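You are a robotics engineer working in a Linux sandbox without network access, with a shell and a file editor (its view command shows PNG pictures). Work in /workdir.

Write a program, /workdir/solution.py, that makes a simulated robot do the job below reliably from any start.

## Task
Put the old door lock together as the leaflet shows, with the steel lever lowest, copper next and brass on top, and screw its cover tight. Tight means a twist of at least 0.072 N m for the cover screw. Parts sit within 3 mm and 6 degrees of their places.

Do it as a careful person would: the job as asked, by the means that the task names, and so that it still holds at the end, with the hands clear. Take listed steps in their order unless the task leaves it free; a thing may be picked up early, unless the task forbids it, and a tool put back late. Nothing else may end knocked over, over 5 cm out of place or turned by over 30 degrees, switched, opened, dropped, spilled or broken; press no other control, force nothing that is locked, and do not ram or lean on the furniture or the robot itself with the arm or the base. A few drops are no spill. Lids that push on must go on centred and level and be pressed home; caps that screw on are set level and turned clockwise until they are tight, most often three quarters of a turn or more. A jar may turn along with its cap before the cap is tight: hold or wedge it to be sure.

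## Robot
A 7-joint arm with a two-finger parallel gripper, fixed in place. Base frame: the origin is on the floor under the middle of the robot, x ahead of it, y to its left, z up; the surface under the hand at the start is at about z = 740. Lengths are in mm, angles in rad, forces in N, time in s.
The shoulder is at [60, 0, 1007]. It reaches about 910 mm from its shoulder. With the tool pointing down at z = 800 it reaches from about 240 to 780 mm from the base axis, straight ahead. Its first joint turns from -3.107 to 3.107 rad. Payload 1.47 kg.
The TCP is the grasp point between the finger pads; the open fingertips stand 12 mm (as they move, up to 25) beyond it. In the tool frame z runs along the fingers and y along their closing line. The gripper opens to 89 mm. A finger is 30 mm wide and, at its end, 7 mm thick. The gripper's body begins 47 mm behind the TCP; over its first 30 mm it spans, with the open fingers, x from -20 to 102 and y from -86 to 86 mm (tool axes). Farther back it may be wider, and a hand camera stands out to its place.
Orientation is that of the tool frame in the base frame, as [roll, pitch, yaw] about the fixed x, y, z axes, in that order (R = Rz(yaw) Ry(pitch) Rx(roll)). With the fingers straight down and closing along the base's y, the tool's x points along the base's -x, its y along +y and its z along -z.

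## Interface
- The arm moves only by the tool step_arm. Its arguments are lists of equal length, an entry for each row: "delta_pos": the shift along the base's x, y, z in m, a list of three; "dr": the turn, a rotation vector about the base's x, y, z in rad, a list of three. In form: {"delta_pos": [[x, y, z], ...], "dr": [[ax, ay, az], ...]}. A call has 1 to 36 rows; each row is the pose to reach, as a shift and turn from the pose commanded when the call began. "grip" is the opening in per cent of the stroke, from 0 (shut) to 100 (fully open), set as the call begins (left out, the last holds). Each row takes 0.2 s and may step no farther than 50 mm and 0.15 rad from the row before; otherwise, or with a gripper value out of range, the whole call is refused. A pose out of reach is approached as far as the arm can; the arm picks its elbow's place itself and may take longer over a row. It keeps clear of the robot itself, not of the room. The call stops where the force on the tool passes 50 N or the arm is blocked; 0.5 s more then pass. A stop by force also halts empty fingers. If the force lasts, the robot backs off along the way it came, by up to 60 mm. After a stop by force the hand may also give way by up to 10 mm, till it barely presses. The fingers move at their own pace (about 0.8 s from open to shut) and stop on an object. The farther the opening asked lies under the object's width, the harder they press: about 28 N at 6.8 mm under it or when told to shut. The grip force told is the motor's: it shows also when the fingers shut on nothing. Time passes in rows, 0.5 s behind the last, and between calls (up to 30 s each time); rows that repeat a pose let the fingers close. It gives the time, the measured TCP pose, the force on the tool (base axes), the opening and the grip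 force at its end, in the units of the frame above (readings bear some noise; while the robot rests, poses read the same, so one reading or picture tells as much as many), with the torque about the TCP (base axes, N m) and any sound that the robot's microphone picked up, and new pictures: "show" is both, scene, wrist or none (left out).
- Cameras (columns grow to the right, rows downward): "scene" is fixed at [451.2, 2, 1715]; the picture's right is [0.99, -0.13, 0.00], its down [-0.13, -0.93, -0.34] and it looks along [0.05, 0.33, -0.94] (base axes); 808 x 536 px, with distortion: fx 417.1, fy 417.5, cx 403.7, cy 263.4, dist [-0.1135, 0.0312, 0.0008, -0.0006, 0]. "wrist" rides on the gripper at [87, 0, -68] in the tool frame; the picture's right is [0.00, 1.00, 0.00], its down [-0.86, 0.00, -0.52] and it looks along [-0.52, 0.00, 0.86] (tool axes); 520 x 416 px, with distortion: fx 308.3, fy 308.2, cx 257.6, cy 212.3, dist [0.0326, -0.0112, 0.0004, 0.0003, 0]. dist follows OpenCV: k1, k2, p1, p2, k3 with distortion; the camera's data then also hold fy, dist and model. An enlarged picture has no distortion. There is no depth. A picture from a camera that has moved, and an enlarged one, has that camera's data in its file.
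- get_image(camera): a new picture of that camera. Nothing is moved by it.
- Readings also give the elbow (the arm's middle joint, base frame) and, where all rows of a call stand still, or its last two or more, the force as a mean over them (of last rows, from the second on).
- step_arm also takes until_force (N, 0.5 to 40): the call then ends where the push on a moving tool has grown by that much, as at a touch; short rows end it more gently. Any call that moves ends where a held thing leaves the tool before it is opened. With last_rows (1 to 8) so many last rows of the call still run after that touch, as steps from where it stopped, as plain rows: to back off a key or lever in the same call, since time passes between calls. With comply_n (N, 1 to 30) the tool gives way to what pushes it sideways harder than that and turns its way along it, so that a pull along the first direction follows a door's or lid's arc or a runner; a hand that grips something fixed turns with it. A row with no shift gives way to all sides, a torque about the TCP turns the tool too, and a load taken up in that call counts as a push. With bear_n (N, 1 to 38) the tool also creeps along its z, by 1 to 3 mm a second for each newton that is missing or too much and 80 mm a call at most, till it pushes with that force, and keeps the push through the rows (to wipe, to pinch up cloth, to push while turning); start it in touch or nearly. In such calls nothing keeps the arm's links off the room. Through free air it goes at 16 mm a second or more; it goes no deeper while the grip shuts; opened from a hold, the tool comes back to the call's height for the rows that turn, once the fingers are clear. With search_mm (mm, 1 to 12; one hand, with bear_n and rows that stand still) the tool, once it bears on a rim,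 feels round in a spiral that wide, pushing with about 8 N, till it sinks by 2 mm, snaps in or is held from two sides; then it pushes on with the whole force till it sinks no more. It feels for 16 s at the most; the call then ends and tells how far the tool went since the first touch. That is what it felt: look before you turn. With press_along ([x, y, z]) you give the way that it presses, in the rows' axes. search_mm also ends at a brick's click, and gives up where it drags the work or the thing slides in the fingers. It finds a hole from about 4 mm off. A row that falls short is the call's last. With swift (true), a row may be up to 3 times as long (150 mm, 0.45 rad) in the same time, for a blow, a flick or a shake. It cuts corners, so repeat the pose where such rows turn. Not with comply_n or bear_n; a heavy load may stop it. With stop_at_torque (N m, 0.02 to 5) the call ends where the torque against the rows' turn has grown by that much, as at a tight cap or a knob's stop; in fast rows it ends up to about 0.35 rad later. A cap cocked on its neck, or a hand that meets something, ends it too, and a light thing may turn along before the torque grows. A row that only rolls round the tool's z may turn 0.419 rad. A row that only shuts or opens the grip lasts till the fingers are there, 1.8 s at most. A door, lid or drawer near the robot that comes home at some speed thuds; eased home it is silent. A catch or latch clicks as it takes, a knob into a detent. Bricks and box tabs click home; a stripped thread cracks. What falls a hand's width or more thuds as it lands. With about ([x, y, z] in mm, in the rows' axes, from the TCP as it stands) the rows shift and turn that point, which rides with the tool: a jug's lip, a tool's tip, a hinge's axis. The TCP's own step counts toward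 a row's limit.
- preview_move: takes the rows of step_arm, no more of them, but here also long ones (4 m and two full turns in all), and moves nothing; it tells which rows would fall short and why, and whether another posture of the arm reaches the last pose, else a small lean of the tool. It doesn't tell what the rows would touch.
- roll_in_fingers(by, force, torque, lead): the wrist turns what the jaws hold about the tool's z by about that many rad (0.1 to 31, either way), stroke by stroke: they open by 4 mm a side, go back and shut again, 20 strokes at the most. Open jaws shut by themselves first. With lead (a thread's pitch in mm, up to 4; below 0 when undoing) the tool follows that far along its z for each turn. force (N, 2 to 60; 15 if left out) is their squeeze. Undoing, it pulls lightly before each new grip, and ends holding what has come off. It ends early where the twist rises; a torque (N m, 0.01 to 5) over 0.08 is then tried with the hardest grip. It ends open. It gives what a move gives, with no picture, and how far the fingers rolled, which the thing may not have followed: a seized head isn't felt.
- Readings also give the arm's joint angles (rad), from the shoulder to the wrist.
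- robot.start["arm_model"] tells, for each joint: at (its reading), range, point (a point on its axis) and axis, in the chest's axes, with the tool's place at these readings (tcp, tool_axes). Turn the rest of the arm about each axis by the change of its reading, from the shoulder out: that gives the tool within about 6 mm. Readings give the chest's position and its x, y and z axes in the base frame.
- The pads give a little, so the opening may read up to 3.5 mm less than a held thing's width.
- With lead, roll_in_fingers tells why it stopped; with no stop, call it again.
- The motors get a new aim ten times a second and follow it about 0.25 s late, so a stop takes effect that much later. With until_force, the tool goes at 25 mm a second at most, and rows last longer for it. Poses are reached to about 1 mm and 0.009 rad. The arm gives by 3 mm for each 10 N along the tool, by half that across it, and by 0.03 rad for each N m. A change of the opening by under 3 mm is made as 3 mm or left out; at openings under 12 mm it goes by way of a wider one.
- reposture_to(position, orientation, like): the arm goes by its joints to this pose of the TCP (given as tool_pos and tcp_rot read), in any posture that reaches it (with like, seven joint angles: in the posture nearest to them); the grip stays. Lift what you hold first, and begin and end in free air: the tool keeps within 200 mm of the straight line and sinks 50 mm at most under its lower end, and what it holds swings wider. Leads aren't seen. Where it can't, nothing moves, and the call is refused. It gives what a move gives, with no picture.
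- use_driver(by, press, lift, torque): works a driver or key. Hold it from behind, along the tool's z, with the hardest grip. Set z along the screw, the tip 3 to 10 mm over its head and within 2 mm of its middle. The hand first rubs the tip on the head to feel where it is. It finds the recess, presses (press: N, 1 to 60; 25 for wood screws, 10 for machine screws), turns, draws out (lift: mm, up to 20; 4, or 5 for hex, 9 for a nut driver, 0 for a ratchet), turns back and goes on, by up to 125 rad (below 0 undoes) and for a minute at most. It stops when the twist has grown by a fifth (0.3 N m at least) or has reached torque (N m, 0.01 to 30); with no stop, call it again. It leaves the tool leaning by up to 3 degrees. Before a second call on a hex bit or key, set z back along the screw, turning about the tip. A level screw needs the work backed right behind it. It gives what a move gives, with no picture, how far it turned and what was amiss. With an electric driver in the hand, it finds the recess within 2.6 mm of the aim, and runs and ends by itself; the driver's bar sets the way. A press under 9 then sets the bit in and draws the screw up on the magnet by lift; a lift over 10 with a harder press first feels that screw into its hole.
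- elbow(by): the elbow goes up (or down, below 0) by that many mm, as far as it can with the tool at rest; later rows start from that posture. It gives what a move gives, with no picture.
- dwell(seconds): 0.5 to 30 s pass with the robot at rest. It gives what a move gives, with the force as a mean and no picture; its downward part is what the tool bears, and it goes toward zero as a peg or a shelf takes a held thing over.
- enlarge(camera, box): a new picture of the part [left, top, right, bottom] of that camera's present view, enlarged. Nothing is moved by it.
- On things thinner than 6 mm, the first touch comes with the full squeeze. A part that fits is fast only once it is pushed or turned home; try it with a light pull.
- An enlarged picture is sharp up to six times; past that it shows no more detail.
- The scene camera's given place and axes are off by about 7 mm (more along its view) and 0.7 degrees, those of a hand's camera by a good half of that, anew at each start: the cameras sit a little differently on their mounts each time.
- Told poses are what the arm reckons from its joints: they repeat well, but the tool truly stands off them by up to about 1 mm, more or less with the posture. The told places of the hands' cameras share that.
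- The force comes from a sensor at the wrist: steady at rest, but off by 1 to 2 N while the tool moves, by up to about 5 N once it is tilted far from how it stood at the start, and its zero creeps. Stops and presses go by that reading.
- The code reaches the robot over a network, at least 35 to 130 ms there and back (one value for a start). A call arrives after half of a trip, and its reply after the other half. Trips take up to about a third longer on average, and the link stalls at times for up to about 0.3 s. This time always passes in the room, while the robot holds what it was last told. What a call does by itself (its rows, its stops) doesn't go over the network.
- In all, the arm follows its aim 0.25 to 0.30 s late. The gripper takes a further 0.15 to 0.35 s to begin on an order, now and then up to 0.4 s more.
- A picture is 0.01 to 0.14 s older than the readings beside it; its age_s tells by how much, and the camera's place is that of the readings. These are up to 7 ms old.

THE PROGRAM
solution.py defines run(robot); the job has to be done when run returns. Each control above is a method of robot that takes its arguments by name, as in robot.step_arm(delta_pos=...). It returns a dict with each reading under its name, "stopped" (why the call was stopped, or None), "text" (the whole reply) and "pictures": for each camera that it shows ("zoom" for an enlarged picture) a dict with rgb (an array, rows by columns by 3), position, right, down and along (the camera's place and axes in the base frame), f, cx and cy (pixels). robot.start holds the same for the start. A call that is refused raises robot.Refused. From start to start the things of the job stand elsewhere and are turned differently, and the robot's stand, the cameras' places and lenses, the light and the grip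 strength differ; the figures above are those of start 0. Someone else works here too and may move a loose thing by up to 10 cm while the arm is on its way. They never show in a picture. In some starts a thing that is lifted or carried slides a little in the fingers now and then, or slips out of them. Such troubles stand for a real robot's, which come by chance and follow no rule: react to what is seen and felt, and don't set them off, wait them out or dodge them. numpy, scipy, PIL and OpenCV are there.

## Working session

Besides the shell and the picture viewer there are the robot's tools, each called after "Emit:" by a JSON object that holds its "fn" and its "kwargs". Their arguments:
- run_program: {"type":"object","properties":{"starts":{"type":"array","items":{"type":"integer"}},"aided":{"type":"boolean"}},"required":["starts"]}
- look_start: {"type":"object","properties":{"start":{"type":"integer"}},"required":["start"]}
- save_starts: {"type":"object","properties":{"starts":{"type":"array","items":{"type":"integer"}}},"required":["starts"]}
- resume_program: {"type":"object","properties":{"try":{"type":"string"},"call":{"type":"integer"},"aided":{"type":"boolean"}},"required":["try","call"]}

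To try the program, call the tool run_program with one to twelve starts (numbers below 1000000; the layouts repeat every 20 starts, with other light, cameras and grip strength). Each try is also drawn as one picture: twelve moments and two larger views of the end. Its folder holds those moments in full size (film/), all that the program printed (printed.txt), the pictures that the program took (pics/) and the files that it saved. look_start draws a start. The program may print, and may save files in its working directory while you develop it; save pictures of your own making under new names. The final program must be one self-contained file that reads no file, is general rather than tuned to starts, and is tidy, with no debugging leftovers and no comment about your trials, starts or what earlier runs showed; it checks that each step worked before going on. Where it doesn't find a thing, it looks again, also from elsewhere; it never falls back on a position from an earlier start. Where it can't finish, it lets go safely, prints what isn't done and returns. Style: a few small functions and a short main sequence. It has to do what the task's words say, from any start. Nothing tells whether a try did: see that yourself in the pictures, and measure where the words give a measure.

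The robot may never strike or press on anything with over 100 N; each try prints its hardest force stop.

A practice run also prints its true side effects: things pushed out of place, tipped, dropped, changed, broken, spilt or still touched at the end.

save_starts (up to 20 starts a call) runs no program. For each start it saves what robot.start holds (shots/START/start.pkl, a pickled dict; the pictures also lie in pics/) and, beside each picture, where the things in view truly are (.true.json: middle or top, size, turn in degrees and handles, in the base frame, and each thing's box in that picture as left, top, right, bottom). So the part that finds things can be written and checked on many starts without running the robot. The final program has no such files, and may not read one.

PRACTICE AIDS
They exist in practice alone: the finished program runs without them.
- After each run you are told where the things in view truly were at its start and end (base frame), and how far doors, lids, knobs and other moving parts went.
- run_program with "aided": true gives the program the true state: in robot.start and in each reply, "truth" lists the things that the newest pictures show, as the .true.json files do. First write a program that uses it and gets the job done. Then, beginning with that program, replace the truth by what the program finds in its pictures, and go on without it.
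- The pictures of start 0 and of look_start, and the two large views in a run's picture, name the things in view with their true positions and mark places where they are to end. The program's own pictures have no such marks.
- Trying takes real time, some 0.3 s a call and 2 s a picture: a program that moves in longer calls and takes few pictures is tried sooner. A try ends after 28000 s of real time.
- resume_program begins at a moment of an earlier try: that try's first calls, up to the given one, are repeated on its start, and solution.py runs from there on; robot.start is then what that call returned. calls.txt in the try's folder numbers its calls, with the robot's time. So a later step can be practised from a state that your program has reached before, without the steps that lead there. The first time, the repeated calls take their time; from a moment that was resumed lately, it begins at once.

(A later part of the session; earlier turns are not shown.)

```bash
cd /workdir; sed -n 330,900p src/d_job.py
```

```text
        shape, others = thing.shape, self.others(thing)
        if self.news:
            under = np.concatenate([shape.at(raised(T, -depth)) for depth in (3, 6, 9)])
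            rests = under[:, 2].min() < self.table or any(
                other.holds(apply(inv(place), under)).any() for other, place in others)
            likely = rests * min(1, 0.3 + 0.85 * max(view.sample(news, shape.at(T)).mean() for view, news in self.news))
        else:
            likely = not any(clash(place, [other.bounds], apply(T, [shape.middle]), 0) for other, place in others)
        return likely * len(picture.outline(shape, T, others)) / len(shape.outline(T, picture.camera[:3, 3]))

    def match(self, thing, tries, sigma, pictures):
        """The pose near one of the tries that the pictures bear out best, with what is hidden counting against it."""
        def near(T, sigma):
            T, fit = self.sight(thing, T, sigma, pictures, wary=True)
            if 'lever' in thing.name and len(pictures) == 1 and not thing.name.startswith(metal(*pictures, T)):
                return T, 0.0
            return T, fit * np.mean([self.shown(thing, T, picture) for picture in pictures])
        found = best(near(T, sigma) for T in tries)
        return best([found, near(found[0], np.minimum(sigma, 2))])

    def candidates(self, thing, picture, spot, ways, doubt):
        """Rough poses near a spot, the likeliest first, for a thing that lies in one of some ways, or end for end."""
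        rough, sigma = [], np.r_[doubt, 0.1, 0.1, 0.1, 1e3]
        for way in ways:
            for score, x in guesses(picture, thing.shape, spot, spot @ way, sigma, (), 4 if self.news else 8)[0]:
                tries = [spot @ pose(*x) @ spin(turn) @ way for turn in (0, 180)]
                if score > 0.16 and (shown := self.shown(thing, tries[0], picture)) > 0.65:
                    rough.append((score * shown, tries))
        return [tries for _, tries in sorted(rough, key=lambda guess: -guess[0])]

    def survey(self, wanted, distance):
        """Looks over the bench until the wanted things are clearly seen where they are laid out."""
        fits = dict.fromkeys(wanted, 0.45)
        for place in SPOTS:
            missing = sorted((thing for thing in fits if fits[thing] < 0.6), key=lambda thing: -thing.shape.radius)
            if not missing:
                break
            picture, spot = self.look_over(place, distance)
            for thing in missing:
                ways = [raised(thing.resting()[0], level) for level in {thing.level, 0}]
                for tries in self.candidates(thing, picture, spot, ways, (75, 60))[:6]:
                    close = [self.hand.look(thing.shape.at(tries[0]), 15)]
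                    T, fit = self.match(thing, tries, [2.5, 2.5, 1, 0.5, 0.5, 3], close)
                    if fit > fits[thing]:
                        thing.pose, fits[thing] = T, fit
                    if fit > 0.6:
                        break

    def memorise(self):
        """Keeps pictures of the bench, against which a thing that falls or is moved will show."""
        self.earlier = [self.look_over(place, OVERVIEW)[0] for place in SPOTS]

    def take_stock(self):
        """Finds the things where they are laid out; the rack has the knob at its end away from the case."""
        rack, wanted = self.rack, [self.tray, self.rack, self.driver, *self.parts]
        self.find_leaflet()
        self.memorise()
        for distance in OVERVIEW, 240, 360:
            self.survey([thing for thing in wanted if thing.pose is None and not thing.in_rack], distance)
            if rack.pose is not None:
                break
        else:
            raise Trouble('the rack was not found')
        if rack.pose[:3, 0] @ (rack.pose - self.case.pose)[:3, 3] < 0:
            rack.pose = rack.pose @ spin(180)
        self.rails.pose = self.tray.pose
        for part in self.parts:
            if part.in_rack:
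                part.pose = rack.pose @ pose(*part.in_rack)

    def lose(self, thing):
        """Notes that a thing is not where it was."""
        thing.pose, thing.last_seen = None, apply(inv(self.case.pose) @ thing.pose, thing.shape.middle)[:2]

    def standing(self, thing):
        """The pose of a thing from the rack, if it is seen to stand there or in its seat."""
        for place in self.rack.pose @ pose(*thing.in_rack), thing.base.pose @ pose(*thing.seat):
            self.travel(raised(place @ thing.grip.tool(0, 0), 50))
            T, fit = self.sight(thing, place, [1, 1, 3, 1, 1, 3])
            if fit > 0.45:
                return T

    def changes(self, thing):
        """The places about the case where something new shows, with those near the thing's last one first."""
        grid = np.mgrid[-320:341:4, -190:201:4, -6:-5].T[0]
        for place, earlier in zip(SPOTS, self.earlier):
            view, _ = self.look_over(place, OVERVIEW)
            self.news.append((view, view.news(earlier, self.others(thing))))
        seen = np.max([view.sample(news, apply(self.case.pose, grid)) for view, news in self.news], axis=0)
        seen = cv2.GaussianBlur(seen, (0, 0), 1 + thing.shape.radius / 10)
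        seen /= 1 + norm(grid[..., :2] - thing.last_seen, axis=2) / 80
        peaks = (seen == cv2.dilate(seen, np.ones((15, 15)))) & (seen > 0.02)
        return grid[peaks][np.argsort(-seen[peaks])][:4, :2]

    def trace(self, thing, place):
        """The best pose for a thing that may have fallen near a place, and how well it fits."""
        doubt, sides, tries = 8 + thing.shape.radius / 4, thing.resting(), []
        picture, spot = self.look_over(place, next(self.distances), max(COARSE, thing.shape.radius + 2 * doubt))
        for side in sides:
            ways = [pose(0, 0, *level) @ side for level in FALLEN]
            tries += sum(self.candidates(thing, picture, spot, ways, (doubt, doubt))[:1 + 12 // len(sides)], [])
        T, fit = self.match(thing, tries or [spot @ sides[0]], [6, 6, 5, 4, 4, 5], [picture])
        return self.inspect(thing, T, tries) if fit > 0.17 else (T, 0)

    def top_under(self, thing, point):
        """Where the way straight down from a point meets the bench or one of the other things."""
        way = np.linspace([*point[:2], self.table], point, 300)
        solid = np.any([shape.holds(apply(inv(T), way)) for shape, T in self.others(thing)], axis=0)
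        return way[max(np.flatnonzero(solid), default=0)]

    def inspect(self, thing, T, rivals):
        """A pose near T or its rivals, and its fit, seen from two sides; lying flat unless they show otherwise."""
        middle, pictures, sides = apply(T, thing.shape.middle), [], thing.resting()
        lengthwise = spin(bearing(T[:3, np.argmax(thing.shape.high - thing.shape.low)]))
        for side in -60, 60:
            self.travel(self.hand.viewpoint(middle + side * lengthwise[:3, 1], 200))
            pictures.append(self.hand.look([middle], max(COARSE, thing.shape.radius + 20)))
        T, _ = self.match(thing, [T, *rivals], [8, 8, 4, 4, 4, 5], pictures)
        tilts = np.array([(0, 0, 0), (0, 7, 0), (0, -7, 0), (0, 14, 0), (0, -14, 0), (10, 0, 0), (-10, 0, 0)])
        for step, turns in (7, 2 * tilts), (4, [(0, 0, 0), (0, 0, 180)]), (3.5, tilts):
            now = max(sides, key=lambda side: side[2, :3] @ T[2, :3])
            tries = [raised(T @ inv(now), z) @ pose(0, 0, 0, *turn) @ side
                     for z, turn, side in product((0, -step, step), turns, sides if len(turns) == 2 else [now])]
            T, fit = self.match(thing, tries, [8, 8, 4, 4, 4, 5], pictures)
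        spot = pose(*self.top_under(thing, apply(T, thing.shape.middle)))
        flat, flat_fit = self.match(thing, [spot @ side for side in sides], [8, 8, 0.7, 0, 0, 1e3], pictures)
        if thing is self.driver:
            T = T @ pose(0, 0, 0, bearing([T[2, 2], -T[2, 1]]), 0, 0)
        return flat if flat_fit > 0.85 * fit else T, max(fit, flat_fit)

    def search(self, thing):
        """Looks for a missing thing: where the bench has changed, and failing that all over it."""
        thing.pose, least = self.standing(thing) if thing.in_rack else None, 0.28
        try:
            for place in self.changes(thing) if thing.pose is None else ():
                T, fit = self.trace(thing, place)
                if fit > least:
                    thing.pose, least = T, fit
                least += 0.04
                if thing.pose is not None and least > 0.52:
                    break
        finally:
            self.news = []
        if thing.pose is None:
            self.survey([thing], next(self.distances))
        if thing.pose is None:
            raise Trouble('it was not found')

    def hindrance(self, T, width, points, top=0):
        """The cost of having the hand at T: for straining its wrist, and for coming near the top or the points."""
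        if not self.hand.reaches(T):
            return np.inf
        boxes, outward = hand_boxes(width), 90 - angle_between(T[:3, 2], unit(T[:3, 3] * (X + Y)))
        return (abs(wrist_roll(T)) / 30 + 2 * max(0, outward - 30) + 200 * max(0, self.table + top - deepest(T, boxes))
                + np.log1p([clash(T, boxes, points, margin) for margin in (0.5, 2, 6)]) @ [400, 30, 10])

    def stowing(self, thing, tool, width, points):
        """The cost of standing a thing from a hold in the rack or else in its seat; that base, and the place on it."""
        options = [(np.inf, None, None)]
        for cost, base, seat, top in (0, self.rack, thing.in_rack, 25), (60, thing.base, thing.seat, FLOOR + 21):
            if thing.in_rack:
                T = base.pose @ pose(*seat) @ tool
                cost += 2 * norm(lean_of(T)) + self.hindrance(raised(T, 2), width + 5, points, top)
                options.append((cost, base, pose(*seat)))
        return min(options, key=lambda option: option[0])

    def detours(self, thing, T, points):
        """The holds that only serve to lift a thing from T, each after a cost that counts how it can then be laid."""
        holds = []
        for pinch, turn, side, pitch in product(thing.pinches, thing.turns(), (1, -1), range(-36, 64, 9)):
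            up, width = (T @ turn)[2, :3], pinch.width
            slant, tool = abs(90 - angle_between(up, pinch.axis)), pinch.tool(up, side, pitch)
            if slant < 40 and not clash(tool, hand_boxes(width + 2), thing.shape.points, 0):
                laying = min(thing.release(tool, width)[0], self.stowing(thing, tool, width, points)[0])
                cost = DETOUR + pinch.cost + abs(pitch) + slant + laying
                holds += [(cost + 10 * (PLAY - play), Hold(turn, tool, width, play)) for play in (PLAY, 5)]
        return holds

    def choose(self, thing, T, holds, points):
        """The plainest of the holds on a thing at T, clear of the points and unlike those that failed; and its cost."""
        def extra(hold):
            tool = T @ hold.turn @ hold.tool
            again = sum(norm((B - tool)[:3, 3]) + norm(turn_of(inv(B) @ tool)) < 15 for B in thing.failed)
            return 150 * again + self.hindrance(tool, hold.width + hold.play, points)
        return cheapest(holds, extra)

    def plan(self, thing):
        T, points = thing.pose, self.obstacles(thing)
        cost, hold = self.choose(thing, T, thing.grips(), points)
        if cost > DETOUR:
            cost, hold = self.choose(thing, T, thing.grips() + self.detours(thing, T, points) + thing.grabs(T), points)
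        if hold is None:
            self.lose(thing)
            raise Trouble('it is out of reach')
        return hold

    def pick(self, thing):
        """Takes the thing up and returns how it is held."""
        hand = self.hand
        if thing.pose is None:
            self.search(thing)
        if hand.wound():
            self.unwind()
        hold = self.plan(thing)
        T = thing.pose = thing.pose @ hold.turn
        closing, boxes = (T @ hold.tool)[:3, 1], hand_boxes(hold.width + hold.play)
        up = unit(UP - closing * closing[2])
        clear = thing.points()[:, 2].max() - bottom(T @ hold.tool, boxes)
        while clash(pose(*up * (clear + 7)) @ T @ hold.tool, boxes, self.obstacles(thing), 2):
            clear += 3
        thing.failed.append(T @ hold.tool)
        hand.grip(hold.width + hold.play)
        self.travel(pose(*up * (clear + 31)) @ T @ hold.tool)
        for doubt in 3, 1:
            tip = doubt * ('lever' in thing.name)
            close = [hand.look(thing.shape.at(T), 3 + 2 * doubt if hold.works else COARSE)]
            T, fit = self.sight(thing, T, [doubt, doubt, 0.5 + tip / 3, tip, tip + 0.2, doubt], close)
            if fit < (0.4 if hold.works else 0.3):
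                self.lose(thing)
                raise Trouble('it was no longer where it had been seen')
            hand.go(pose(*up * (clear + 7)) @ T @ hold.tool, pace=5, until_force=6)
        down = hand.lower(T @ hold.tool, beyond=0 if hold.works else 3, up=up) < 3.5
        if down:
            hand.grip(0)
        if not down or not -hold.give < hand.width - hold.width < 3.5:
            self.lose(thing)
            raise Trouble('the fingers did not shut on it' if down else 'something was in the way of the fingers')
        thing.failed.clear()
        self.load, self.held, thing.pose = thing, inv(hand.pose) @ T, T
        if thing.home is None:
            thing.home = T
        if not hand.rise(40):
            raise Trouble(hand.reply['stopped'])
        self.measure()
        return hold

    def measure(self, *more):
        """Measures how the load sits in the fingers, in a new picture and any more; returns the new one."""
        hand, thing = self.hand, self.load
        if hand.width < 1.5:
            raise Trouble('it is not in the fingers')
        frame = hand.pose @ pose(0, 0, fingertips(hand.width) - 3)
        pictures = [hand.look(thing.shape.at(hand.pose @ self.held), 10), *more]

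        def near(T, sigma=(1, 0.8, 0.5, 0.7, 1.2, 1.2)):
            return self.sight(thing, T, sigma, pictures, frame=frame)
        T, fit = near(hand.pose @ self.held)
        for _ in range(3):
            slid = best(near(near(T, sigma)[0]) for sigma in ([4, 1, 4, 1, 6, 2], [2, 3, 3, 6, 2, 2]))
            if slid[1] < 1.12 * fit:
                break
            T, fit = slid
        if fit > 0.35:
            self.held = inv(hand.pose) @ T
        thing.pose = hand.pose @ self.held
        return pictures[0]

    def aim(self, base):
        """Measures the load and what it goes into from one place, so that the camera's errors cancel."""
        picture = self.hand.look(base.points(), 12)
        T, fit = self.sight(base, base.pose, [0.7, 0.7, 0.4, 0.1, 0.1, 0.3], [picture, self.measure(picture)])
        return T if fit > 0.35 else base.pose

    def put(self, base, seat, slack):
        """Lets the load down into its seat on the base, feeling for the way in where it is stopped, and lets go."""
        hand, thing = self.hand, self.load
        self.travel(raised(base.pose @ seat, thing.hover) @ inv(self.held))
        for _ in range(3):
            place = self.aim(base) @ seat
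            goal = place @ inv(self.held)
            hand.settle(raised(goal, thing.hover - 3))
            if hand.lower(goal, beyond=3) > slack:
                hand.follow([hand.pose] * 10, bear_n=5, search_mm=2, press_along=(-UP).tolist())
            if (hand.pose - goal)[2, 3] < slack:
                self.let_go()
                return place
            hand.go(raised(goal, thing.hover), pace=8)
        raise Trouble('it does not go in')

    def let_go(self):
        """Opens the fingers a little and draws them up."""
        if self.load:
            self.load.pose, self.load = self.hand.pose @ self.held, None
        self.hand.grip(self.hand.width + 5)
        self.hand.rise(35)

    def check(self, thing, place, **tolerances):
        """Makes sure that the thing is seen in its place, if need be from elsewhere."""
        for doubt in 1, 3:
            T, fit = self.sight(thing, place, doubt * np.array([1, 1, 1, 1, 1, 2]))
            thing.pose = T if fit > 0.35 else thing.pose
            if fit > 0.35 and thing.sits(place, **tolerances):
                return
            self.travel(self.hand.viewpoint(apply(place, thing.shape.middle), 220))
        raise Trouble('it is not seen in its place')

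    def free_place(self, loose, rest):
        """A place near the load's home with room to let it go, to let it lie and to take it anew."""
        thing, points, others = self.load, self.obstacles(self.load), self.others(self.load)
        holds = thing.grips() if rest[2, 2] > 0.9 else self.detours(thing, rest, points)
        least = min((cost for cost, _ in holds), default=0)
        holds = [(cost - least, hold) for cost, hold in holds if cost < least + 45]

        def crowding(place):
            T = place @ rest
            cost = self.hindrance(place @ loose @ inv(self.held), self.hand.width + 5, points)
            cost += 100 * np.log1p(clash(T, [thing.shape.bounds], points, 10) + sum(
                clash(at, [other.bounds], apply(T, thing.shape.hull), 10) for other, at in others))
            return cost + (min(self.choose(thing, T, holds, points)[0], 300) if cost < 200 else 300)

        def straying(shift, turn):
            return 0.5 * shift + 0.4 * turn + 500 * (thing is self.driver and (shift > 35 or turn > 20))
        home, heading = apply(thing.home, thing.shape.middle)[:2], bearing(thing.home[:3, 0])
        spots = [home, *(apply(self.case.pose, (x, y, 0))[:2] for x, y in product(*BENCH))]
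        places = [(straying(norm(spot - home), abs(turn)), pose(*spot, self.table, 0, 0, heading + turn))
                  for spot in spots for turn in range(-180, 180, 20)]
        return cheapest(places, crowding)[1]

    def lay(self):
        """Lays the load into its hole, or on the bench and as upright as the hand can turn it; returns where."""
        hand, thing = self.hand, self.load
        cost, loose, rest = thing.release(inv(self.held), hand.width)
        stowing, base, seat = self.stowing(thing, inv(self.held), hand.width, self.obstacles(thing))
        if stowing < cost:
            thing.pose = self.put(base, seat, slack=5.5)
            return thing.pose
        place = self.free_place(loose, rest)
        goal = place @ loose @ inv(self.held)
        self.travel(raised(goal, 15))
        hand.lower(goal, beyond=4)
        self.let_go()
        thing.pose = place @ rest
        if angle_between(loose[2, :3], UP) > 15:
            self.lose(thing)
        return place @ rest

    def recover(self):
        """After a mishap: lays back what the hand still holds, and draws it clear."""
        hand, thing = self.hand, self.load
        if thing and hand.holds():
            with suppress(Trouble):
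                if hand.wound():
                    self.unwind()
                return self.lay()
            if hand.holds():
                hand.lower(raised(hand.pose, self.table + 20 - hand.pose[2, 3]))
        self.let_go()
        if thing:
            self.lose(thing)

    def unwind(self):
        """Brings the arm high over the case and into its plain posture."""
        T = self.hand.viewpoint(self.case.pose[:3, 3], 450)
        with suppress(Trouble):
            self.travel(T)
        if self.hand.pose[2, 3] > self.table + 280:
            self.hand.reposture(T)

    def take(self, thing):
        """Takes the thing in its working grip; one that lies badly for that is first turned over or laid elsewhere."""
        for _ in range(4):
            if self.pick(thing).works:
                return
            self.lay()
        raise Trouble('it does not come to lie so that it can be taken')

    def persist(self, step, *things):
        """Does a step, and after a mishap does it anew."""
        name = things[0].name if things else 'look over the bench'
        for attempt in range(ATTEMPTS):
            try:
                if attempt:
                    self.unwind()
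                return step(self, *things)
            except (Trouble, self.hand.robot.Refused) as trouble:
                print(f'Mishap with the {name}: {trouble}')
                self.recover()
        raise Trouble(f'too many mishaps with the {name}')


# ---------------------------------------------------------------- the job

SEATED, PITCH = -12.3, 0.7  # the screw's tip under the cover once its head is down, and its thread
TIGHT = 0.17                # N m; well over the 0.072 asked, for the wrist's sensor is noisy


def fit(bench, part):
    """Puts a part into its seat, unless it was lost and has fallen in."""
    place, missing = part.base.pose @ pose(*part.seat), part.pose is None
    if missing:
        bench.search(part)
    if not (missing and part.sits(place)):
        bench.take(part)
        place = bench.put(part.base, pose(*part.seat), part.slack)
    bench.check(part, place)
    part.pose = part.base.pose @ pose(*part.seat)


def run_down(bench, screw):
    """Turns the screw in with the fingers, in short strokes that keep clear of the cover's rib."""
    hand, cover, stroke = bench.hand, screw.base, 68
    goal = cover.pose @ hand_pose((*SCREW_AT, 3.2 + fingertips(18)), 150 + stroke / 2)
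    hand.grip(18)
    bench.travel(raised(goal, 20))
    screw.pose, _ = bench.sight(screw, screw.pose, [0.5, 0.5, 0, 0, 0, 0])
    goal[:2, 3] = screw.pose[:2, 3]
    hand.settle(raised(goal, 12))
    touch = hand.lower(goal, beyond=3)
    if touch > 3:
        raise Trouble('the fingers do not get down beside it')
    hand.settle(raised(goal, touch + 0.5))
    for _ in range(int(((screw.pose - cover.pose)[2, 3] - SEATED) / PITCH * 360 / stroke)):
        hand.grip(6)
        turned = hand.turn(stroke) and hand.width > 7
        hand.grip(13)
        if not turned or not hand.turn(-stroke):
            break
    hand.rise(20)
    bench.check(screw, cover.pose @ pose(*SCREW_AT, SEATED), shift=1.5, turn=180)


def sweep(bench, screw):
    """Sets the screwdriver on the screw and turns it as far as the arm can; returns the twist that it held."""
    hand, heading = bench.hand, bearing(screw.pose[:3, 3]) + 152

    def over(T):
        return pose(*apply(T, (0, 0, 20))) @ spin(heading - 180) @ pose(0, 0, 0, 0, -90, 0) @ inv(bench.held)

    def twist(angle):
        tip = hand.pose[:3, :3] @ bench.held[:3, 3]
        if not hand.turn(angle, bear_n=8, press_along=(-UP).tolist(), about=tip.tolist()):
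            raise Trouble(hand.reply['stopped'])
        return hand.reply['moment'][2] - zero
    bench.travel(raised(over(screw.pose), 16))
    hand.lift_elbow()
    for height in 8, 5:
        goal = over(bench.aim(screw))
        hand.settle(raised(goal, height))
    zero, held = hand.reply['moment'][2], 0
    hand.lower(goal, beyond=5)
    for _ in range(17):
        if held < TIGHT and twist(6) > TIGHT:
            held = (twist(0) + twist(0)) / 2
    hand.rise(12)
    hand.go(raised(goal, 12))
    return held


def tighten(bench, driver):
    """Tightens the screw with the screwdriver and lays that back."""
    bench.take(driver)
    for _ in range(8):
        if bench.twist < TIGHT:
            bench.twist = sweep(bench, bench.screw)
    if bench.twist < TIGHT:
        raise Trouble('the screw does not get tight')
    bench.check(driver, bench.lay(), shift=25, turn=180)


def run(robot):
    bench = Bench(robot)
    try:
        bench.calibrate(bench.find_case())
        bench.persist(Bench.take_stock)
        for part in bench.parts:
            bench.persist(fit, part)
            if part.shape is COVER:
                bench.persist(Bench.memorise)
            if part is bench.screw:
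                bench.persist(run_down, part)
                bench.persist(tighten, bench.driver)
            bench.todo.remove(part)
        print(f'The lock is put together; its screw held {bench.twist:.2f} N m.')
    except (Trouble, robot.Refused) as trouble:
        print(f'Not done: {", ".join(part.name for part in bench.todo)}; {trouble}')
        bench.recover()
    bench.hand.rise(120)
```

```bash
cd /workdir; cat src/b_vision.py; cat src/debug.py; cat src/trial.py
```

```text
# ---------------------------------------------------------------- seeing

class Picture:
    def __init__(self, data, mount, fingers=()):
        self.rgb, self.f, self.fingers = data['rgb'], data['f'], fingers
        self.lens = np.array([[self.f, 0, data['cx']], [0, data.get('fy', self.f), data['cy']], [0, 0, 1]])
        if 'dist' in data:
            self.rgb = cv2.undistort(self.rgb, self.lens, np.array(data['dist']))
        axes = Rotation.from_matrix(np.c_[data['right'], data['down'], data['along']])
        self.camera = pose(*data['position'], *axes.as_rotvec(degrees=True)) @ mount
        soft = cv2.GaussianBlur(self.rgb.astype(np.float32), (0, 0), 1.0)
        self.slopes = [cv2.Sobel(soft, -1, 1, 0) / 8, cv2.Sobel(soft, -1, 0, 1) / 8]
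        self.grain = 4 * np.median(norm(self.slopes[0], axis=2)) + 0.3

    def project(self, points):
        """Pixels of points given in the camera's frame."""
        return (points / np.maximum(points[..., 2:], 1) @ self.lens.T)[..., :2]

    def sample(self, image, points):
        """What an image, laid over this picture, has at some points of the base frame."""
        pixels = np.float32(self.project(apply(inv(self.camera), points)))
        return cv2.remap(image, np.array(pixels, ndmin=3), None, cv2.INTER_LINEAR)

    def outline(self, shape, T, others):
        i = shape.outline(T, self.camera[:3, 3], [*others, *self.fingers])
        pixels = self.project(apply(inv(self.camera) @ T, shape.points[i]))
        return i[((pixels > 3) & (pixels < np.array(self.rgb.shape[1::-1]) - 4)).all(1)]

    def news(self, earlier, others):
        """Where edges show that are neither in an earlier picture from the same place nor those of the others."""
        new, old = (norm(np.dstack(picture.slopes), axis=2) for picture in (self, earlier))
        H = self.lens @ (inv(self.camera) @ earlier.camera)[:3, :3] @ inv(earlier.lens)
        old = cv2.warpPerspective(old, H, old.shape[::-1], borderValue=255)
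        for shape, T in *others, *self.fingers:
            points = apply(inv(self.camera) @ T, shape.points[self.outline(shape, T, others)])
            old[tuple(np.int32(self.project(points) + 0.5).T[::-1])] = 255
        near = np.ones((5, 5))
        return cv2.dilate(np.clip((new - 1.5 * cv2.dilate(old, near)) / self.grain - 1, 0, 1), near)

    def directions(self, blur, wide):
        """How much more clearly an edge runs through each pixel than all about it, for each of twelve directions."""
        gx, gy = self.slopes
        strength = (gx * gx + gy * gy).sum(2) + self.grain ** 2
        sharp = (gy * gy - gx * gx).sum(2) / strength, -2 * (gx * gy).sum(2) / strength
        cos, sin = (cv2.GaussianBlur(c, (0, 0), blur) - cv2.blur(c, (int(wide) | 1,) * 2) for c in sharp)
        return [np.float32(cos * np.cos(a) + sin * np.sin(a)) for a in np.arange(12) * np.pi / 6]


def nearest_edges(picture, shape, i, C, reach):
    """For points i of a shape at C in the camera's frame: the nearest edge's pixel, normal, clearness and length."""
    points = apply(C, shape.points[i])
    pixels, scale = picture.project(points), picture.f / points[:, 2]
    steps = picture.project(apply(C, shape.points[i] + shape.steps[i])) - pixels
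    along = unit(steps)
    across = along[:, ::-1] * [1, -1]
    spread = np.maximum(reach * scale, 1.0)
    half = int(2.5 * np.median(spread)) + 2
    offsets = np.arange(-half, half + 1)
    lines = np.float32(pixels[:, None] + offsets[:, None] * across[:, None])
    gx, gy = (cv2.remap(slope, lines, None, cv2.INTER_LINEAR) for slope in picture.slopes)
    steep, skew = (norm(gx * d[:, None, :1] + gy * d[:, None, 1:], axis=2) for d in (across, along))
    a, b, c = steep[:, :-2], steep[:, 1:-1], steep[:, 2:]
    offsets = offsets[1:-1] + np.clip((c - a) / np.maximum(2 * (2 * b - a - c), 1e-6), -0.5, 0.5)
    clear = np.maximum(b - 1.5 * skew[:, 1:-1], 0) ** 2
    clear = (b >= a) * (b > c) * clear / (clear + picture.grain ** 2) * np.exp(-0.5 * (offsets / spread[:, None]) ** 2)
    best = np.arange(len(i)), clear.argmax(1)
    return pixels + offsets[best][:, None] * across, across / scale[:, None], clear[best], norm(steps, axis=1) / scale


def adjust(shape, views, place, x, sigma, reach):
    """Refines x, expected within sigma of zero, till the shape at place(x, picture) lies on the views' edges.

    Views are (picture, edge points) pairs. Returns x and the share of the outline that the pictures bear out,
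    in all and in the direction where that is least.
    """
    for reach in np.geomspace(reach, 0.25, 8):
        normal, pull = np.diag(sigma ** -2.0), -x / sigma ** 2
        borne, whole = np.zeros((2, 2)), np.eye(2) / 100
        for picture, i in views:
            edge, across, clear, length = nearest_edges(picture, shape, i, place(x, picture), reach)
            misses = np.array([((picture.project(apply(place(x + d, picture), shape.points[i])) - edge) * across).sum(1)
                               for d in np.eye(len(x) + 1, len(x), -1) * 0.01])
            slopes = (misses[1:] - misses[0]) / 0.01
            weighted = slopes * clear * length / (10 * np.maximum(reach, norm(across, axis=1)) ** 2)
            normal, pull = normal + weighted @ slopes.T, pull - weighted @ misses[0]
            sides = unit(across).T
            borne, whole = borne + sides * clear * length @ sides.T, whole + sides * length @ sides.T
        x = x + np.linalg.solve(normal, pull)
    share = borne.trace() / whole.trace() if whole.trace() > 15 else 0.0
    return x, share, np.linalg.eigvals(inv(whole) @ borne).real.min()


def guesses(picture, shape, frame, T, sigma, others, count):
    """Tries the two freest shifts and the freest turn of a frame that carries the shape at T.

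    Returns the offsets at which the outline meets most edges, with their scores, and the step between tries.
    """
    shifts, turn = np.argsort(sigma[:3])[1:], 3 + np.argmax(sigma[3:])
    to_camera, carried = inv(picture.camera) @ frame, inv(frame) @ T
    scale = picture.f / max(apply(to_camera @ carried, shape.middle)[2], 50)
    step = np.clip(sigma[:3].max() / 12, 0.4, 0.4 * np.sqrt(shape.radius))
    grids = [np.arange(-n, n + 1) * step for n in np.int32(2.5 * sigma[shifts] / step)]
    sweep = min(180, 2.5 * sigma[turn])
    angles = np.linspace(-sweep, sweep, 2 * int(np.radians(sweep) * shape.radius / (2 * step)) + 3)
    directions, axes = picture.directions(0.6 * step * scale, (25 + 3 * step) * scale), to_camera[:3, shifts]
    unlikely = np.add.outer((grids[1] / sigma[shifts[1]]) ** 2, (grids[0] / sigma[shifts[0]]) ** 2)
    tries = []
    for angle in angles:
        x = np.eye(6)[turn] * angle
        C = to_camera @ pose(*x) @ carried
        i = picture.outline(shape, picture.camera @ C, others)
        points = apply(C, shape.points[i])
        steps = picture.project(apply(C, shape.points[i] + shape.steps[i])) - picture.project(points)
        lengths = np.cumsum(np.r_[1e-9, norm(steps, axis=1)])
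        score = np.zeros(unlikely.shape, np.float32)
        for k in np.searchsorted(lengths, np.linspace(0, lengths[-1], 92)[1:-1])[:90 * len(i)] - 1:
            H = picture.lens @ np.c_[axes * step, points[k] + axes @ [grids[0][0], grids[1][0]]]
            direction = directions[round(bearing(steps[k]) / 15) % 12]
            score += cv2.warpPerspective(direction, H, score.shape[::-1], flags=cv2.WARP_INVERSE_MAP)
        score = score / 90 - 0.005 * (unlikely + (angle / sigma[turn]) ** 2)
        peaks = np.argwhere(score == cv2.dilate(score, np.ones((7, 7))))
        for row, column in peaks[np.argsort(-score[tuple(peaks.T)])[:count]]:
            x[shifts] = grids[0][column], grids[1][row]
            tries.append((score[row, column], x.copy()))
    best, ends = [], np.array([shape.low, shape.high])
    for score, x in sorted(tries, key=lambda t: -t[0]):
        if len(best) < count and all(norm(apply(pose(*x) @ carried, ends) - apply(pose(*y) @ carried, ends)) > 4 * step
                                     for _, y in best):
            best.append((score, x))
    return best, step


def locate(pictures, shape, T, sigma, others, frame=None, wary=False):
    """Where a shape expected at T is, and how well it fits; sigma is the doubt along and about a frame's axes.

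    A wary fit is not taken in by edges that all run one way.
    """
    if frame is None:
        frame = pose(*apply(T, shape.middle), 0, 0, bearing(T[:3, 0]))
    sigma, carried = np.maximum(sigma, 1e-3), inv(frame) @ T
    starts, step = guesses(pictures[0], shape, frame, T, sigma, others, 3)
    drift = 1e-3 + norm((pictures[-1].camera - pictures[0].camera)[:3, 3]) / 100  # of the camera, between the views
    sigma, fits = np.r_[sigma, drift, drift], [(T, 0.0)]

    def place(x, picture):
        return pose(*x[6:] * (picture is not pictures[0])) @ inv(picture.camera) @ frame @ pose(*x[:6]) @ carried
    for _, x in starts:
        views = [(p, p.outline(shape, frame @ pose(*x) @ carried, others)) for p in pictures]
        views = [view for view in views if len(view[1])]
        x, fit, least = adjust(shape, views, place, np.r_[x, 0, 0], sigma, 1.2 * step)
        fit = min(fit, 1.6 * least) if wary else fit
        fits.append((frame @ pose(*x[:6]) @ carried, fit - 0.003 * ((x / sigma) ** 2).sum()))
    return max(fits, key=lambda found: found[1])


# ================================================================ development only
import pickle, time, traceback
np.set_printoptions(precision=2, suppress=True, linewidth=200)
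_locate, _run, LOG, _B = locate, run, [], []
SHAPES = {'CASE': CASE, 'COVER': COVER, 'HUB': HUB, 'DEAD_BOLT': DEAD_BOLT, 'LATCH': LATCH, 'SCREW': SCREW, 'SCREW_CORE': SCREW_CORE, 'ROSE': ROSE, 'KEY': KEY, 'KNOB': KNOB, 'RACK': RACK, 'TRAY': TRAY, 'RAILS': RAILS, 'DRIVER': DRIVER, 'FINGER': FINGER, 'LEAFLET': LEAFLET}
def _name(shape):
    for k, v in SHAPES.items():
        if v is shape: return k
    return 'LEVER%d' % round(-shape.low[1] - 1) if abs(shape.high[2] - 4) < .1 else 'X'
def _cf(T):
    c = _B[0].case.pose
    return T if c is None else inv(c) @ T
def locate(pictures, shape, T, sigma, others=(), frame=None, wary=False):
    t = time.process_time()
    R, fit = _locate(pictures, shape, T, sigma, others, frame, wary)
    n = len(LOG)
    LOG.append(dict(pictures=[(p.data, p.mount) for p in pictures], shape=_name(shape), T=T, sigma=sigma, others=[(_name(s), P) for s, P in others], frame=frame, wary=wary, R=R, fit=fit))
    print(f'      [{n}] {_name(shape)} fit {fit:.2f} at {apply(_cf(R), shape.middle).round()} moved {apply(_cf(R), shape.middle) - apply(_cf(T), shape.middle)} {turn_of(inv(T) @ R)} {time.process_time() - t:.1f}s')
    return R, fit
_init = Picture.__init__
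def _picture(self, data, mount, fingers=()):
    _init(self, data, mount, fingers)
    self.data, self.mount = dict(data, fingers=[T for _, T in fingers], rgb=cv2.imencode('.jpg', data['rgb'], [cv2.IMWRITE_JPEG_QUALITY, 97, cv2.IMWRITE_JPEG_SAMPLING_FACTOR, cv2.IMWRITE_JPEG_SAMPLING_FACTOR_444])[1]), mount
Picture.__init__ = _picture
def _wrap(owner, name, before=None, after=None):
    f = getattr(owner, name) if owner else globals()[name]
    def g(*a, **k):
        if before: before(*a, **k)
        r = f(*a, **k)
        if after: after(r, *a, **k)
        return r
    setattr(owner, name, g) if owner else globals().__setitem__(name, g)
_N = [0]
def _st(h): r = h.reply; return f"t {r['time']} F {r['force']} M {r['moment']} w {r['width']}"
_TRUE = {}
def _truth(t):
    return [(v['centre'], v['yaw'], 'tilt', v['tilt'], v['foot_top_z']) for k, v in _TRUE.items() if k.endswith(t.name)]
def _spy(s, robot):
    _B.append(s)
    f = robot.enlarge
    def g(**k):
        r = f(**k)
        for v in r.get('truth') or []: _TRUE[v['name']] = v
        return r
    robot.enlarge = g
_wrap(Bench, '__init__', before=_spy)
_wrap(Bench, 'match', after=lambda r, b, t, *a: print('    match', t.name, round(r[1], 2), apply(r[0], t.shape.middle).round(), r[0][:3, 2]))
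_wrap(Hand, 'grip', after=lambda r, h, w: w == 0 and print('   shut', h.width))
_wrap(Hand, 'read', after=lambda r, h, reply: (not r and 'as much as was asked' not in reply['stopped'] and print('   STOP', reply['stopped'][:150], _st(h)), [print('   SOUND', l) for l in reply.get('text', '').split('\n') if l.startswith(('sound', 'heard'))]))
_wrap(Hand, 'lower', after=lambda r, h, goal, **k: print(f'   lowered {r:.2f}', apply(inv(goal), h.pose[:3, 3])[:2], _st(h)))
_wrap(Hand, 'turn', after=lambda r, h, a, **k: print('   stroke', _st(h)) if not k and a > 0 else k and print(f'   turn {a} tip', apply(inv(_B[0].parts[7].pose) @ h.pose, _B[0].held[:3, 3]), _st(h), h.reply['joint angles']))
_wrap(Bench, 'calibrate', after=lambda r, b, rough: print('calibrated', b.case.pose[:3, 3], round(bearing(b.case.pose[:3, 0]), 2), b.hand.mount[:3, 3], turn_of(b.hand.mount)))
_wrap(Bench, 'look_over', before=lambda b, p, d, *a: print('  over', np.round(p), d))
_wrap(Bench, 'changes', after=lambda r, b, t: print('  changes', np.round(t.last_seen), r.tolist()))
_wrap(Bench, 'survey', after=lambda r, b, w, *a: [print('  found', t.name, None if t.pose is None else (apply(t.pose, t.shape.middle).round(), round(bearing(t.pose[:3, 0]))), _truth(t)) for t in w])
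def _pitch(T): return round(np.degrees(np.arctan2(T[2, 0], -T[2, 2])))
def _plan_said(h, b, t):
    T = t.pose @ h.turn @ h.tool
    print('   plan', 'WORK' if h.works else 'pinch' if h.give == 3.5 else 'GRAB', round(h.width, 1), 'tip', apply(h.tool, (0, 0, fingertips(h.width))).round(), 'pitch', _pitch(T), 'slant', round(np.degrees(np.arcsin(T[2, 1]))), 'roll', round(wrist_roll(T)), 'play', h.play, 'clash', [int(clash(T, hand_boxes(h.width + h.play), b.obstacles(t), m)) for m in (0.5, 2, 6)], 'up', t.pose[2, :3])
_wrap(Bench, 'plan', after=_plan_said)
_wrap(Bench, 'unwind', before=lambda b: print('   unwind', b.hand.reply['joint angles']), after=lambda r, b: print('       ->', b.hand.reply['joint angles']))
_wrap(Bench, 'pick', before=lambda b, t: print('== pick', t.name, b.hand.reply['time']))
_wrap(Bench, 'put', before=lambda b, *a, **k: print('== put', b.load.name, b.hand.reply['time']))
_wrap(Hand, 'lift_elbow', before=lambda h: print('   elbow', h.reply['elbow'], h.reply['joint angles']), after=lambda r, h: print('      ->', h.reply['elbow'], h.reply['joint angles']))
_wrap(Bench, 'inspect', after=lambda r, b, t, *a: print('  inspected', t.name, round(r[1], 2), (apply(r[0], t.shape.middle).round(1), 'up', r[0][2, :3], round(bearing(r[0][:3, 0])), 'log', len(LOG) - 1), _truth(t)))
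_wrap(Bench, 'free_place', after=lambda r, b, loose, rest: print('== lay', b.load.name, 'at', _cf(r)[:2, 3].round(), round(bearing(_cf(r)[:3, 0])), 'tilt', round(angle_between(loose[2, :3], UP)), 'fall', round(apply(loose, b.load.shape.hull)[:, 2].min()), 'lean', _pitch(loose @ inv(b.held)), 'roll', round(wrist_roll(r @ loose @ inv(b.held))), 'rest', rest[2, :3]))
_wrap(Bench, 'check', before=lambda b, t, *a, **k: print('   check'))
_wrap(Bench, 'measure', before=lambda b, *a: _N.__setitem__(0, b.held), after=lambda r, b, *a: print('   held', apply(b.held, b.load.shape.middle) - apply(_N[0], b.load.shape.middle), turn_of(b.held @ inv(_N[0])), _st(b.hand)))
_wrap(None, 'run_down', before=lambda b, s: print('== run down', b.hand.reply['time']))
_wrap(None, 'sweep', before=lambda b, s: print('== sweep', b.hand.reply['time']))
_wrap(None, 'guesses', after=lambda r, p, shape, frame, T, sigma, o, c: sigma[5] > 500 and sigma[0] > 70 and print('    guess', _name(shape), [(round(float(s), 2), *map(int, x[:2])) for s, x in r[0]]))
def _colour(r, picture, T):
    face = np.mgrid[-36:-8:2, -8:9:2, 3:4].reshape(3, -1).T
    c = np.median(picture.sample(picture.rgb, apply(T, face))[0], axis=0) + 1
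    print('    colour', r, c, c[1:] / c[0])
_wrap(None, 'metal', after=_colour)
import builtins
def print(*a):
    with open('debug.txt', 'a') as f: builtins.print(*a, file=f)
    if str(a[0]).startswith(('Mishap', 'Not done', 'The lock', 'Traceback', 'DROP')): builtins.print(str(a[0])[:(900 if 'Trace' in a[0] else 90)])
def run(robot):
    try:
        _run(robot)
    except Exception:
        print(traceback.format_exc())
    finally:
        pickle.dump(LOG, open('log.pkl', 'wb'))


# parts are laid on a wrong side or released on purpose, to try the recovery
_rng = np.random.default_rng()
SKIP = {"knob", 'hub', 'dead bolt', 'latch bolt', 'steel lever', 'copper lever', 'brass lever', 'screwdriver', 'rose'}
FLIP = {}
DROP = {n: _rng.uniform(0.1, 0.85) for n in ("screw", "key")}
ATTEMPTS = 5
_along, _grips, _persist = Hand.run_along, Thing.grips, Bench.persist
def _run_along(self, poses, **options):
    b = _B[0]
    if b.load is not None and b.load.name in DROP and len(poses) > 4:
        share = DROP.pop(b.load.name)
        way = np.cumsum([norm((B - A)[:3, 3]) for A, B in zip([self.pose] + poses, poses)])
        k = max(1, int(np.searchsorted(way, share * way[-1])))
        _along(self, poses[:k])
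        print(f'DROP {b.load.name} share {share:.2f} at {apply(_cf(self.pose @ b.held), b.load.shape.middle).round()}')
        self.follow([self.pose] * 3, grip=min(100.0, (self.width + 8) / STROKE * 100))
        self.follow([self.pose] * 3, grip=0.0)
        raise Trouble('released')
    _along(self, poses, **options)
Hand.run_along = _run_along
def _spoil(bench, part):
    if part.pose is None: bench.search(part)
    sides, k = part.sides, _rng.choice(FLIP[part.name])
    print(f'DROP {part.name} onto side {k} {sides[k][2, :3]}')
    part.sides, Thing.grips = [sides[k], *sides], lambda t: []
    try:
        bench.pick(part); bench.lay()
    finally:
        part.sides, Thing.grips = sides, _grips
def _go_on(self, step, thing=None):
    if thing is None: return _persist(self, step)
    if thing.name in SKIP or step is run_down: return
    if thing.name in FLIP:
        try: _spoil(self, thing)
        except Trouble as t:
            print('Mishap in spoiling', t); self.recover()
        print('== spoilt')
    try:
        _persist(self, step, thing)
    except Trouble as t:
        print('Not done:', t)
        if thing.name == 'cover': raise
Bench.persist = _go_on
```

```bash
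cd /workdir; cat src/c_arm.py; ls runs/030_start64 runs/030_start64/pics | head -30; ls dev
```

```text
# ---------------------------------------------------------------- the hand

DOWN = pose(0, 0, 0, 180, 0, 0)
STROKE = 89.0


class Trouble(Exception):
    """A step did not work."""


def hand_pose(point, heading, lean=(0, 0, 0)):
    """The tool pointing down with its camera toward heading, then leant by a level rotation vector."""
    return pose(*point, *lean) @ spin(heading) @ DOWN


def lean_of(T):
    return swing(-UP, T[:3, 2])


def heading_of(T):
    return bearing((pose(0, 0, 0, *-lean_of(T)) @ T)[:3, 0])


def wrist_roll(T):
    """The camera's side, counted from the side away from the robot; the wrist cannot pass 180."""
    return wrap(heading_of(T) - bearing(T[:3, 3]))


def path(start, goal, pace):
    """Poses pace mm apart on a straight line, with the wrist turning the way that its joint allows."""
    shift, lean = (goal - start)[:3, 3], lean_of(goal) - lean_of(start)
    roll = wrist_roll(goal) - wrist_roll(start) + wrap(bearing(goal[:3, 3]) - bearing(start[:3, 3]))
    count = int(max(norm(shift) / pace, (abs(roll) + norm(lean)) / 7)) + 1
    return [hand_pose(start[:3, 3] + share * shift, heading_of(start) + share * roll, lean_of(start) + share * lean)
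            for share in np.linspace(0, 1, count + 1)[1:]]


def fingertips(width):
    """How far the fingertips stand beyond the TCP; they swing on 60 mm links."""
    return np.sqrt(60 ** 2 - (width / 2 - 7) ** 2) - 35.1


def hand_boxes(width):
    """The room that fingers, links, body, camera and wrist take, as pairs of corners in the tool's frame."""
    gap, tip = width / 2, fingertips(width)
    right = np.array([[(-15, gap, tip - 41), (15, gap + 7, tip)], [(-8, gap, tip - 41), (8, gap + 14.5, tip - 7)],
                      [(-20, 0, -77), (20, max(65, gap + 42), tip - 45)], [(-20, 0, -77), (102, 25, -47)],
                      [(-45, 0, -200), (102, 50, -77)], [(-60, 0, -310), (60, 60, -200)]])
    return np.sort(np.stack([right, right * [1, -1, 1]], 1).reshape(-1, 2, 3), axis=1)


def clash(T, boxes, points, margin):
    """How many of the points lie in or near boxes carried at T."""
    points, boxes = apply(inv(T), points), np.add(boxes, [[-margin], [margin]])
    points = points[((points > boxes[:, 0].min(0)) & (points < boxes[:, 1].max(0))).all(1)]
    return ((points > boxes[:, :1]) & (points < boxes[:, 1:])).all(2).sum()


def bottom(T, boxes):
    """The height of the lowest corner of boxes carried at T."""
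    return T[2, 3] + (np.array(boxes) * T[2, :3]).min(1).sum(1).min()


def deepest(T, boxes):
    """The highest top that the hand can be over at T: its fingers may press on it a little, the rest keeps off."""
    return min(bottom(T, boxes[:4]) + 3, bottom(T, boxes[4:]) - 5)


class Hand:
    def __init__(self, robot):
        self.robot, self.mount = robot, np.eye(4)
        self.read(robot.start)
        start = Picture(robot.start['pictures']['wrist'], self.mount)
        self.told_camera, self.lens = inv(self.pose) @ start.camera, start.lens
        self.size = np.array(start.rgb.shape[1::-1])
        self.shoulder = np.add(robot.start['chest position'], robot.start['arm_model']['point'][1])

    def read(self, reply):
        """Takes in a reply; tells whether its call ran to the end."""
        self.reply, self.width = reply, reply['width']
        self.pose = pose(*reply['tool_pos'], *Rotation.from_euler('xyz', reply['tcp_rot']).as_rotvec(degrees=True))
        return not reply['stopped']

    def reaches(self, T):
        wrist = apply(inv(T), self.shoulder) + [0, 0, 247]
        return (norm(wrist) > 270 and np.hypot(norm(wrist[:2]) - 76, wrist[2]) < 638
                and abs(wrist_roll(T)) < 160 and norm(lean_of(T)) < 75)

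    def wound(self):
        """Whether the arm has wound itself about its shoulder, toward the end of its first joint."""
        return abs(self.reply['joint angles'][2]) > 0.9

    def reposture(self, T):
        """Goes to a pose in free air, with the arm in its plain posture, if it can."""
        plain = [np.radians(bearing(T[:3, 3])), -0.3, 0, 2, 0, 1, 0]
        angles = Rotation.from_matrix(T[:3, :3]).as_euler('xyz')
        with suppress(self.robot.Refused):
            self.read(self.robot.reposture_to(position=T[:3, 3].tolist(), orientation=angles.tolist(), like=plain))

    def follow(self, poses, **options):
        """Runs through poses as seen from the measured one; tells whether nothing stopped the hand."""
        origin = self.pose
        for k in range(0, len(poses), 30):
            rows = poses[k:k + 30]
            shifts = [((T - origin)[:3, 3] / 1000).tolist() for T in rows]
            turns = [np.radians(turn_of(T @ inv(origin))).tolist() for T in rows]
            if not self.read(self.robot.step_arm(delta_pos=shifts, dr=turns, **options)):
                return False
            origin = rows[-1]
        return True

    def run_along(self, poses, **options):
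        if not self.follow(poses + poses[-1:] * 2, **options):
            raise Trouble(self.reply['stopped'])
        if norm((self.pose - poses[-1])[:3, 3]) + norm(turn_of(inv(self.pose) @ poses[-1])) > 10:
            raise Trouble('the arm fell short')

    def go(self, goal, pace=30, **options):
        self.run_along(path(self.pose, goal, pace), **options)

    def rise(self, height):
        goal = raised(self.pose, height)
        return self.follow(path(self.pose, goal, 8) + [goal] * 2)

    def settle(self, goal):
        """Goes to a pose and corrects what the readings show to be left over."""
        for _ in range(5):
            self.go(goal, pace=10)
            left = inv(goal) @ self.pose
            if norm(left[:2, 3]) < 0.2 and abs(left[2, 3]) < 0.4 and norm(turn_of(left)) < 0.2:
                break

    def lower(self, goal, beyond=0, up=UP):
        """Comes down the line through goal till it touches, at most so far beyond; returns the way left to goal."""
        start = (self.pose - goal)[:3, 3] @ up
        for height in np.linspace(start, -beyond, int(abs(start + beyond) / 9) + 2)[1:]:
            if not self.follow(path(self.pose, pose(*height * up) @ goal, 2), until_force=4):
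                break
        return (self.pose - goal)[:3, 3] @ up

    def turn(self, angle, **options):
        """Turns clockwise, as seen from above; tells whether nothing stopped the hand."""
        shares = np.r_[np.linspace(0, 1, int(abs(angle) / 8.55) + 2)[1:], 1]
        turns = np.outer(shares, -UP * np.radians(angle))
        return self.read(self.robot.step_arm(delta_pos=(0 * turns).tolist(), dr=turns.tolist(), **options))

    def lift_elbow(self):
        """Brings the elbow up and away from the robot's body, with the tool at rest."""
        for _ in range(8):
            height = self.reply['elbow'][2]
            self.read(self.robot.elbow(by=100))
            if self.reply['elbow'][2] < height + 1:
                break

    def grip(self, width):
        if abs(min(width, STROKE) - self.width) > 3:
            self.follow([self.pose] * 3, grip=float(min(width / STROKE * 100, 100)))

    def holds(self):
        """Whether something is between the fingers once they are at rest."""
        self.follow([self.pose] * 5)
        return self.width > 1.5

    def look(self, points, margin=np.inf):
        """A picture that frames the points with margin mm about them, as far as the camera's view goes."""
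        seen = apply(inv(self.pose @ self.told_camera @ self.mount), points)
        depth = np.maximum(seen[:, 2:], 20)
        pixels = np.clip((seen / depth @ self.lens.T)[:, :2], 0, self.size)
        span = np.ptp(pixels, axis=0) + 2 * margin * self.lens[0, 0] / depth.mean()
        half = self.size * np.clip((span / self.size).max(), 1 / 6, 1) / 2
        middle = np.clip((pixels.min(0) + pixels.max(0)) / 2, half, self.size - half)
        reply = self.robot.enlarge(camera='wrist', box=[int(v) for v in (*middle - half, *middle + half)])
        finger = pose(0, self.width / 2, fingertips(self.width), 0, 180, 0)
        fingers = [(FINGER, self.pose @ spin(side) @ finger) for side in (0, 180)]
        return Picture(reply['pictures']['zoom'], self.mount, fingers)

    def viewpoint(self, target, distance):
        """The pose that has the camera straight over the target, with the fingers out of the way."""
        T = hand_pose((0, 0, 0), bearing(target)) @ pose(0, 0, 0, 0, 24, 0)
        T[:3, 3] = target + distance * UP - T[:3, :3] @ self.told_camera[:3, 3]
        return T
runs/030_start64:
calls.txt
film
film.png
pics
printed.txt
solution.py

runs/030_start64/pics:
000_scene.json
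000_scene.png
000_wrist.json
000_wrist.png
003_zoom.json
003_zoom.png
006_zoom.json
006_zoom.png
007_zoom.json
007_zoom.png
010_zoom.json
010_zoom.png
013_zoom.json
013_zoom.png
016_zoom.json
016_zoom.png
020_zoom.json
020_zoom.png
033_zoom.json
033_zoom.png
036_zoom.json
base.py
brief.sh
cal0.py
cal1.py
dog.py
dog2.py
fit1.pkl
fit2.py
fitshape.py
geo.py
ims.pkl
insp.py
insp2.py
knobfit.py
levers.py
meas.py
mix.py
models0.py
o2.py
orth.py
p_dead.py
p_key.py
p_key2.py
p_latch.py
p_rack.py
p_screw2.py
p_tray.py
pfit.py
raw.py
rect.py
refit.py
regress.py
rings.py
runs
scores.py
sheet.py
show.py
slides.py
sub.py
t_cal.py
t_cmp.py
t_cramp.py
t_diff.py
t_diff0.py
t_fing.py
t_home.py
t_iso.py
t_key.py
t_key2.py
t_leaf.py
t_plan.py
t_regress2.py
t_screw.py
t_screw2.py
t_screw3.py
t_screw4.py
t_search.py
t_trace.py
t_tray.py
t_tray2.py
t_two.py
tri.py
```

```bash
cd /workdir; for s in 64 68 70; do echo == $s; cat runs/030_start$s/printed.txt | head -30; wc -l runs/030_start$s/calls.txt; done; sed -n 1,5p runs/030_start64/calls.txt | cut -c1-250; grep -n -i "left\|slip\|stopped" runs/030_start64/calls.txt | cut -c1-200 | head -40
```

```text
== 64
Mishap with the hub: it is not seen in its place
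Mishap with the copper lever: stopped in row 6: the held thing left the tool; the commanded pose is now the measured one
Mishap with the copper lever: it was not found
Mishap with the copper lever: it was not found
Mishap with the copper lever: it was not found
Mishap with the copper lever: it was not found
Mishap with the copper lever: it was not found
Mishap with the copper lever: it was not found
Mishap with the copper lever: it was not found
Mishap with the copper lever: it was not found
Mishap with the copper lever: it was not found
Mishap with the copper lever: it was not found
Mishap with the copper lever: it was not found
Not done: copper lever, brass lever, cover, screw, rose, key, knob; too many mishaps with the copper lever
617 runs/030_start64/calls.txt
== 68
Mishap with the knob: stopped in row 5: the held thing left the tool; the commanded pose is now the measured one
Mishap with the knob: it was not found
Mishap with the knob: it was not found
Mishap with the knob: it was not found
Mishap with the knob: it was not found
Mishap with the knob: it was not found
Mishap with the knob: it was not found
Mishap with the knob: it was not found
Mishap with the knob: it was not found
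Mishap with the knob: it was not found
Mishap with the knob: it was not found
Mishap with the knob: it was not found
Not done: knob; too many mishaps with the knob
980 runs/030_start68/calls.txt
== 70
Mishap with the brass lever: stopped in row 14: the held thing left the tool; the commanded pose is now the measured one
Mishap with the brass lever: it was not found
Mishap with the brass lever: it was not found
Mishap with the brass lever: it was not found
Mishap with the brass lever: it was not found
Mishap with the brass lever: it was not found
Mishap with the brass lever: it was not found
Mishap with the brass lever: it was not found
Mishap with the brass lever: it was not found
Mishap with the brass lever: it was not found
Mishap with the brass lever: it was not found
Mishap with the brass lever: it was not found
Not done: brass lever, cover, screw, rose, key, knob; too many mishaps with the brass lever
579 runs/030_start70/calls.txt
1 3.7 s reposture_to
2 4.9 s step_arm
3 5.0 s enlarge
4 10.2 s step_arm
5 10.2 s enlarge
```

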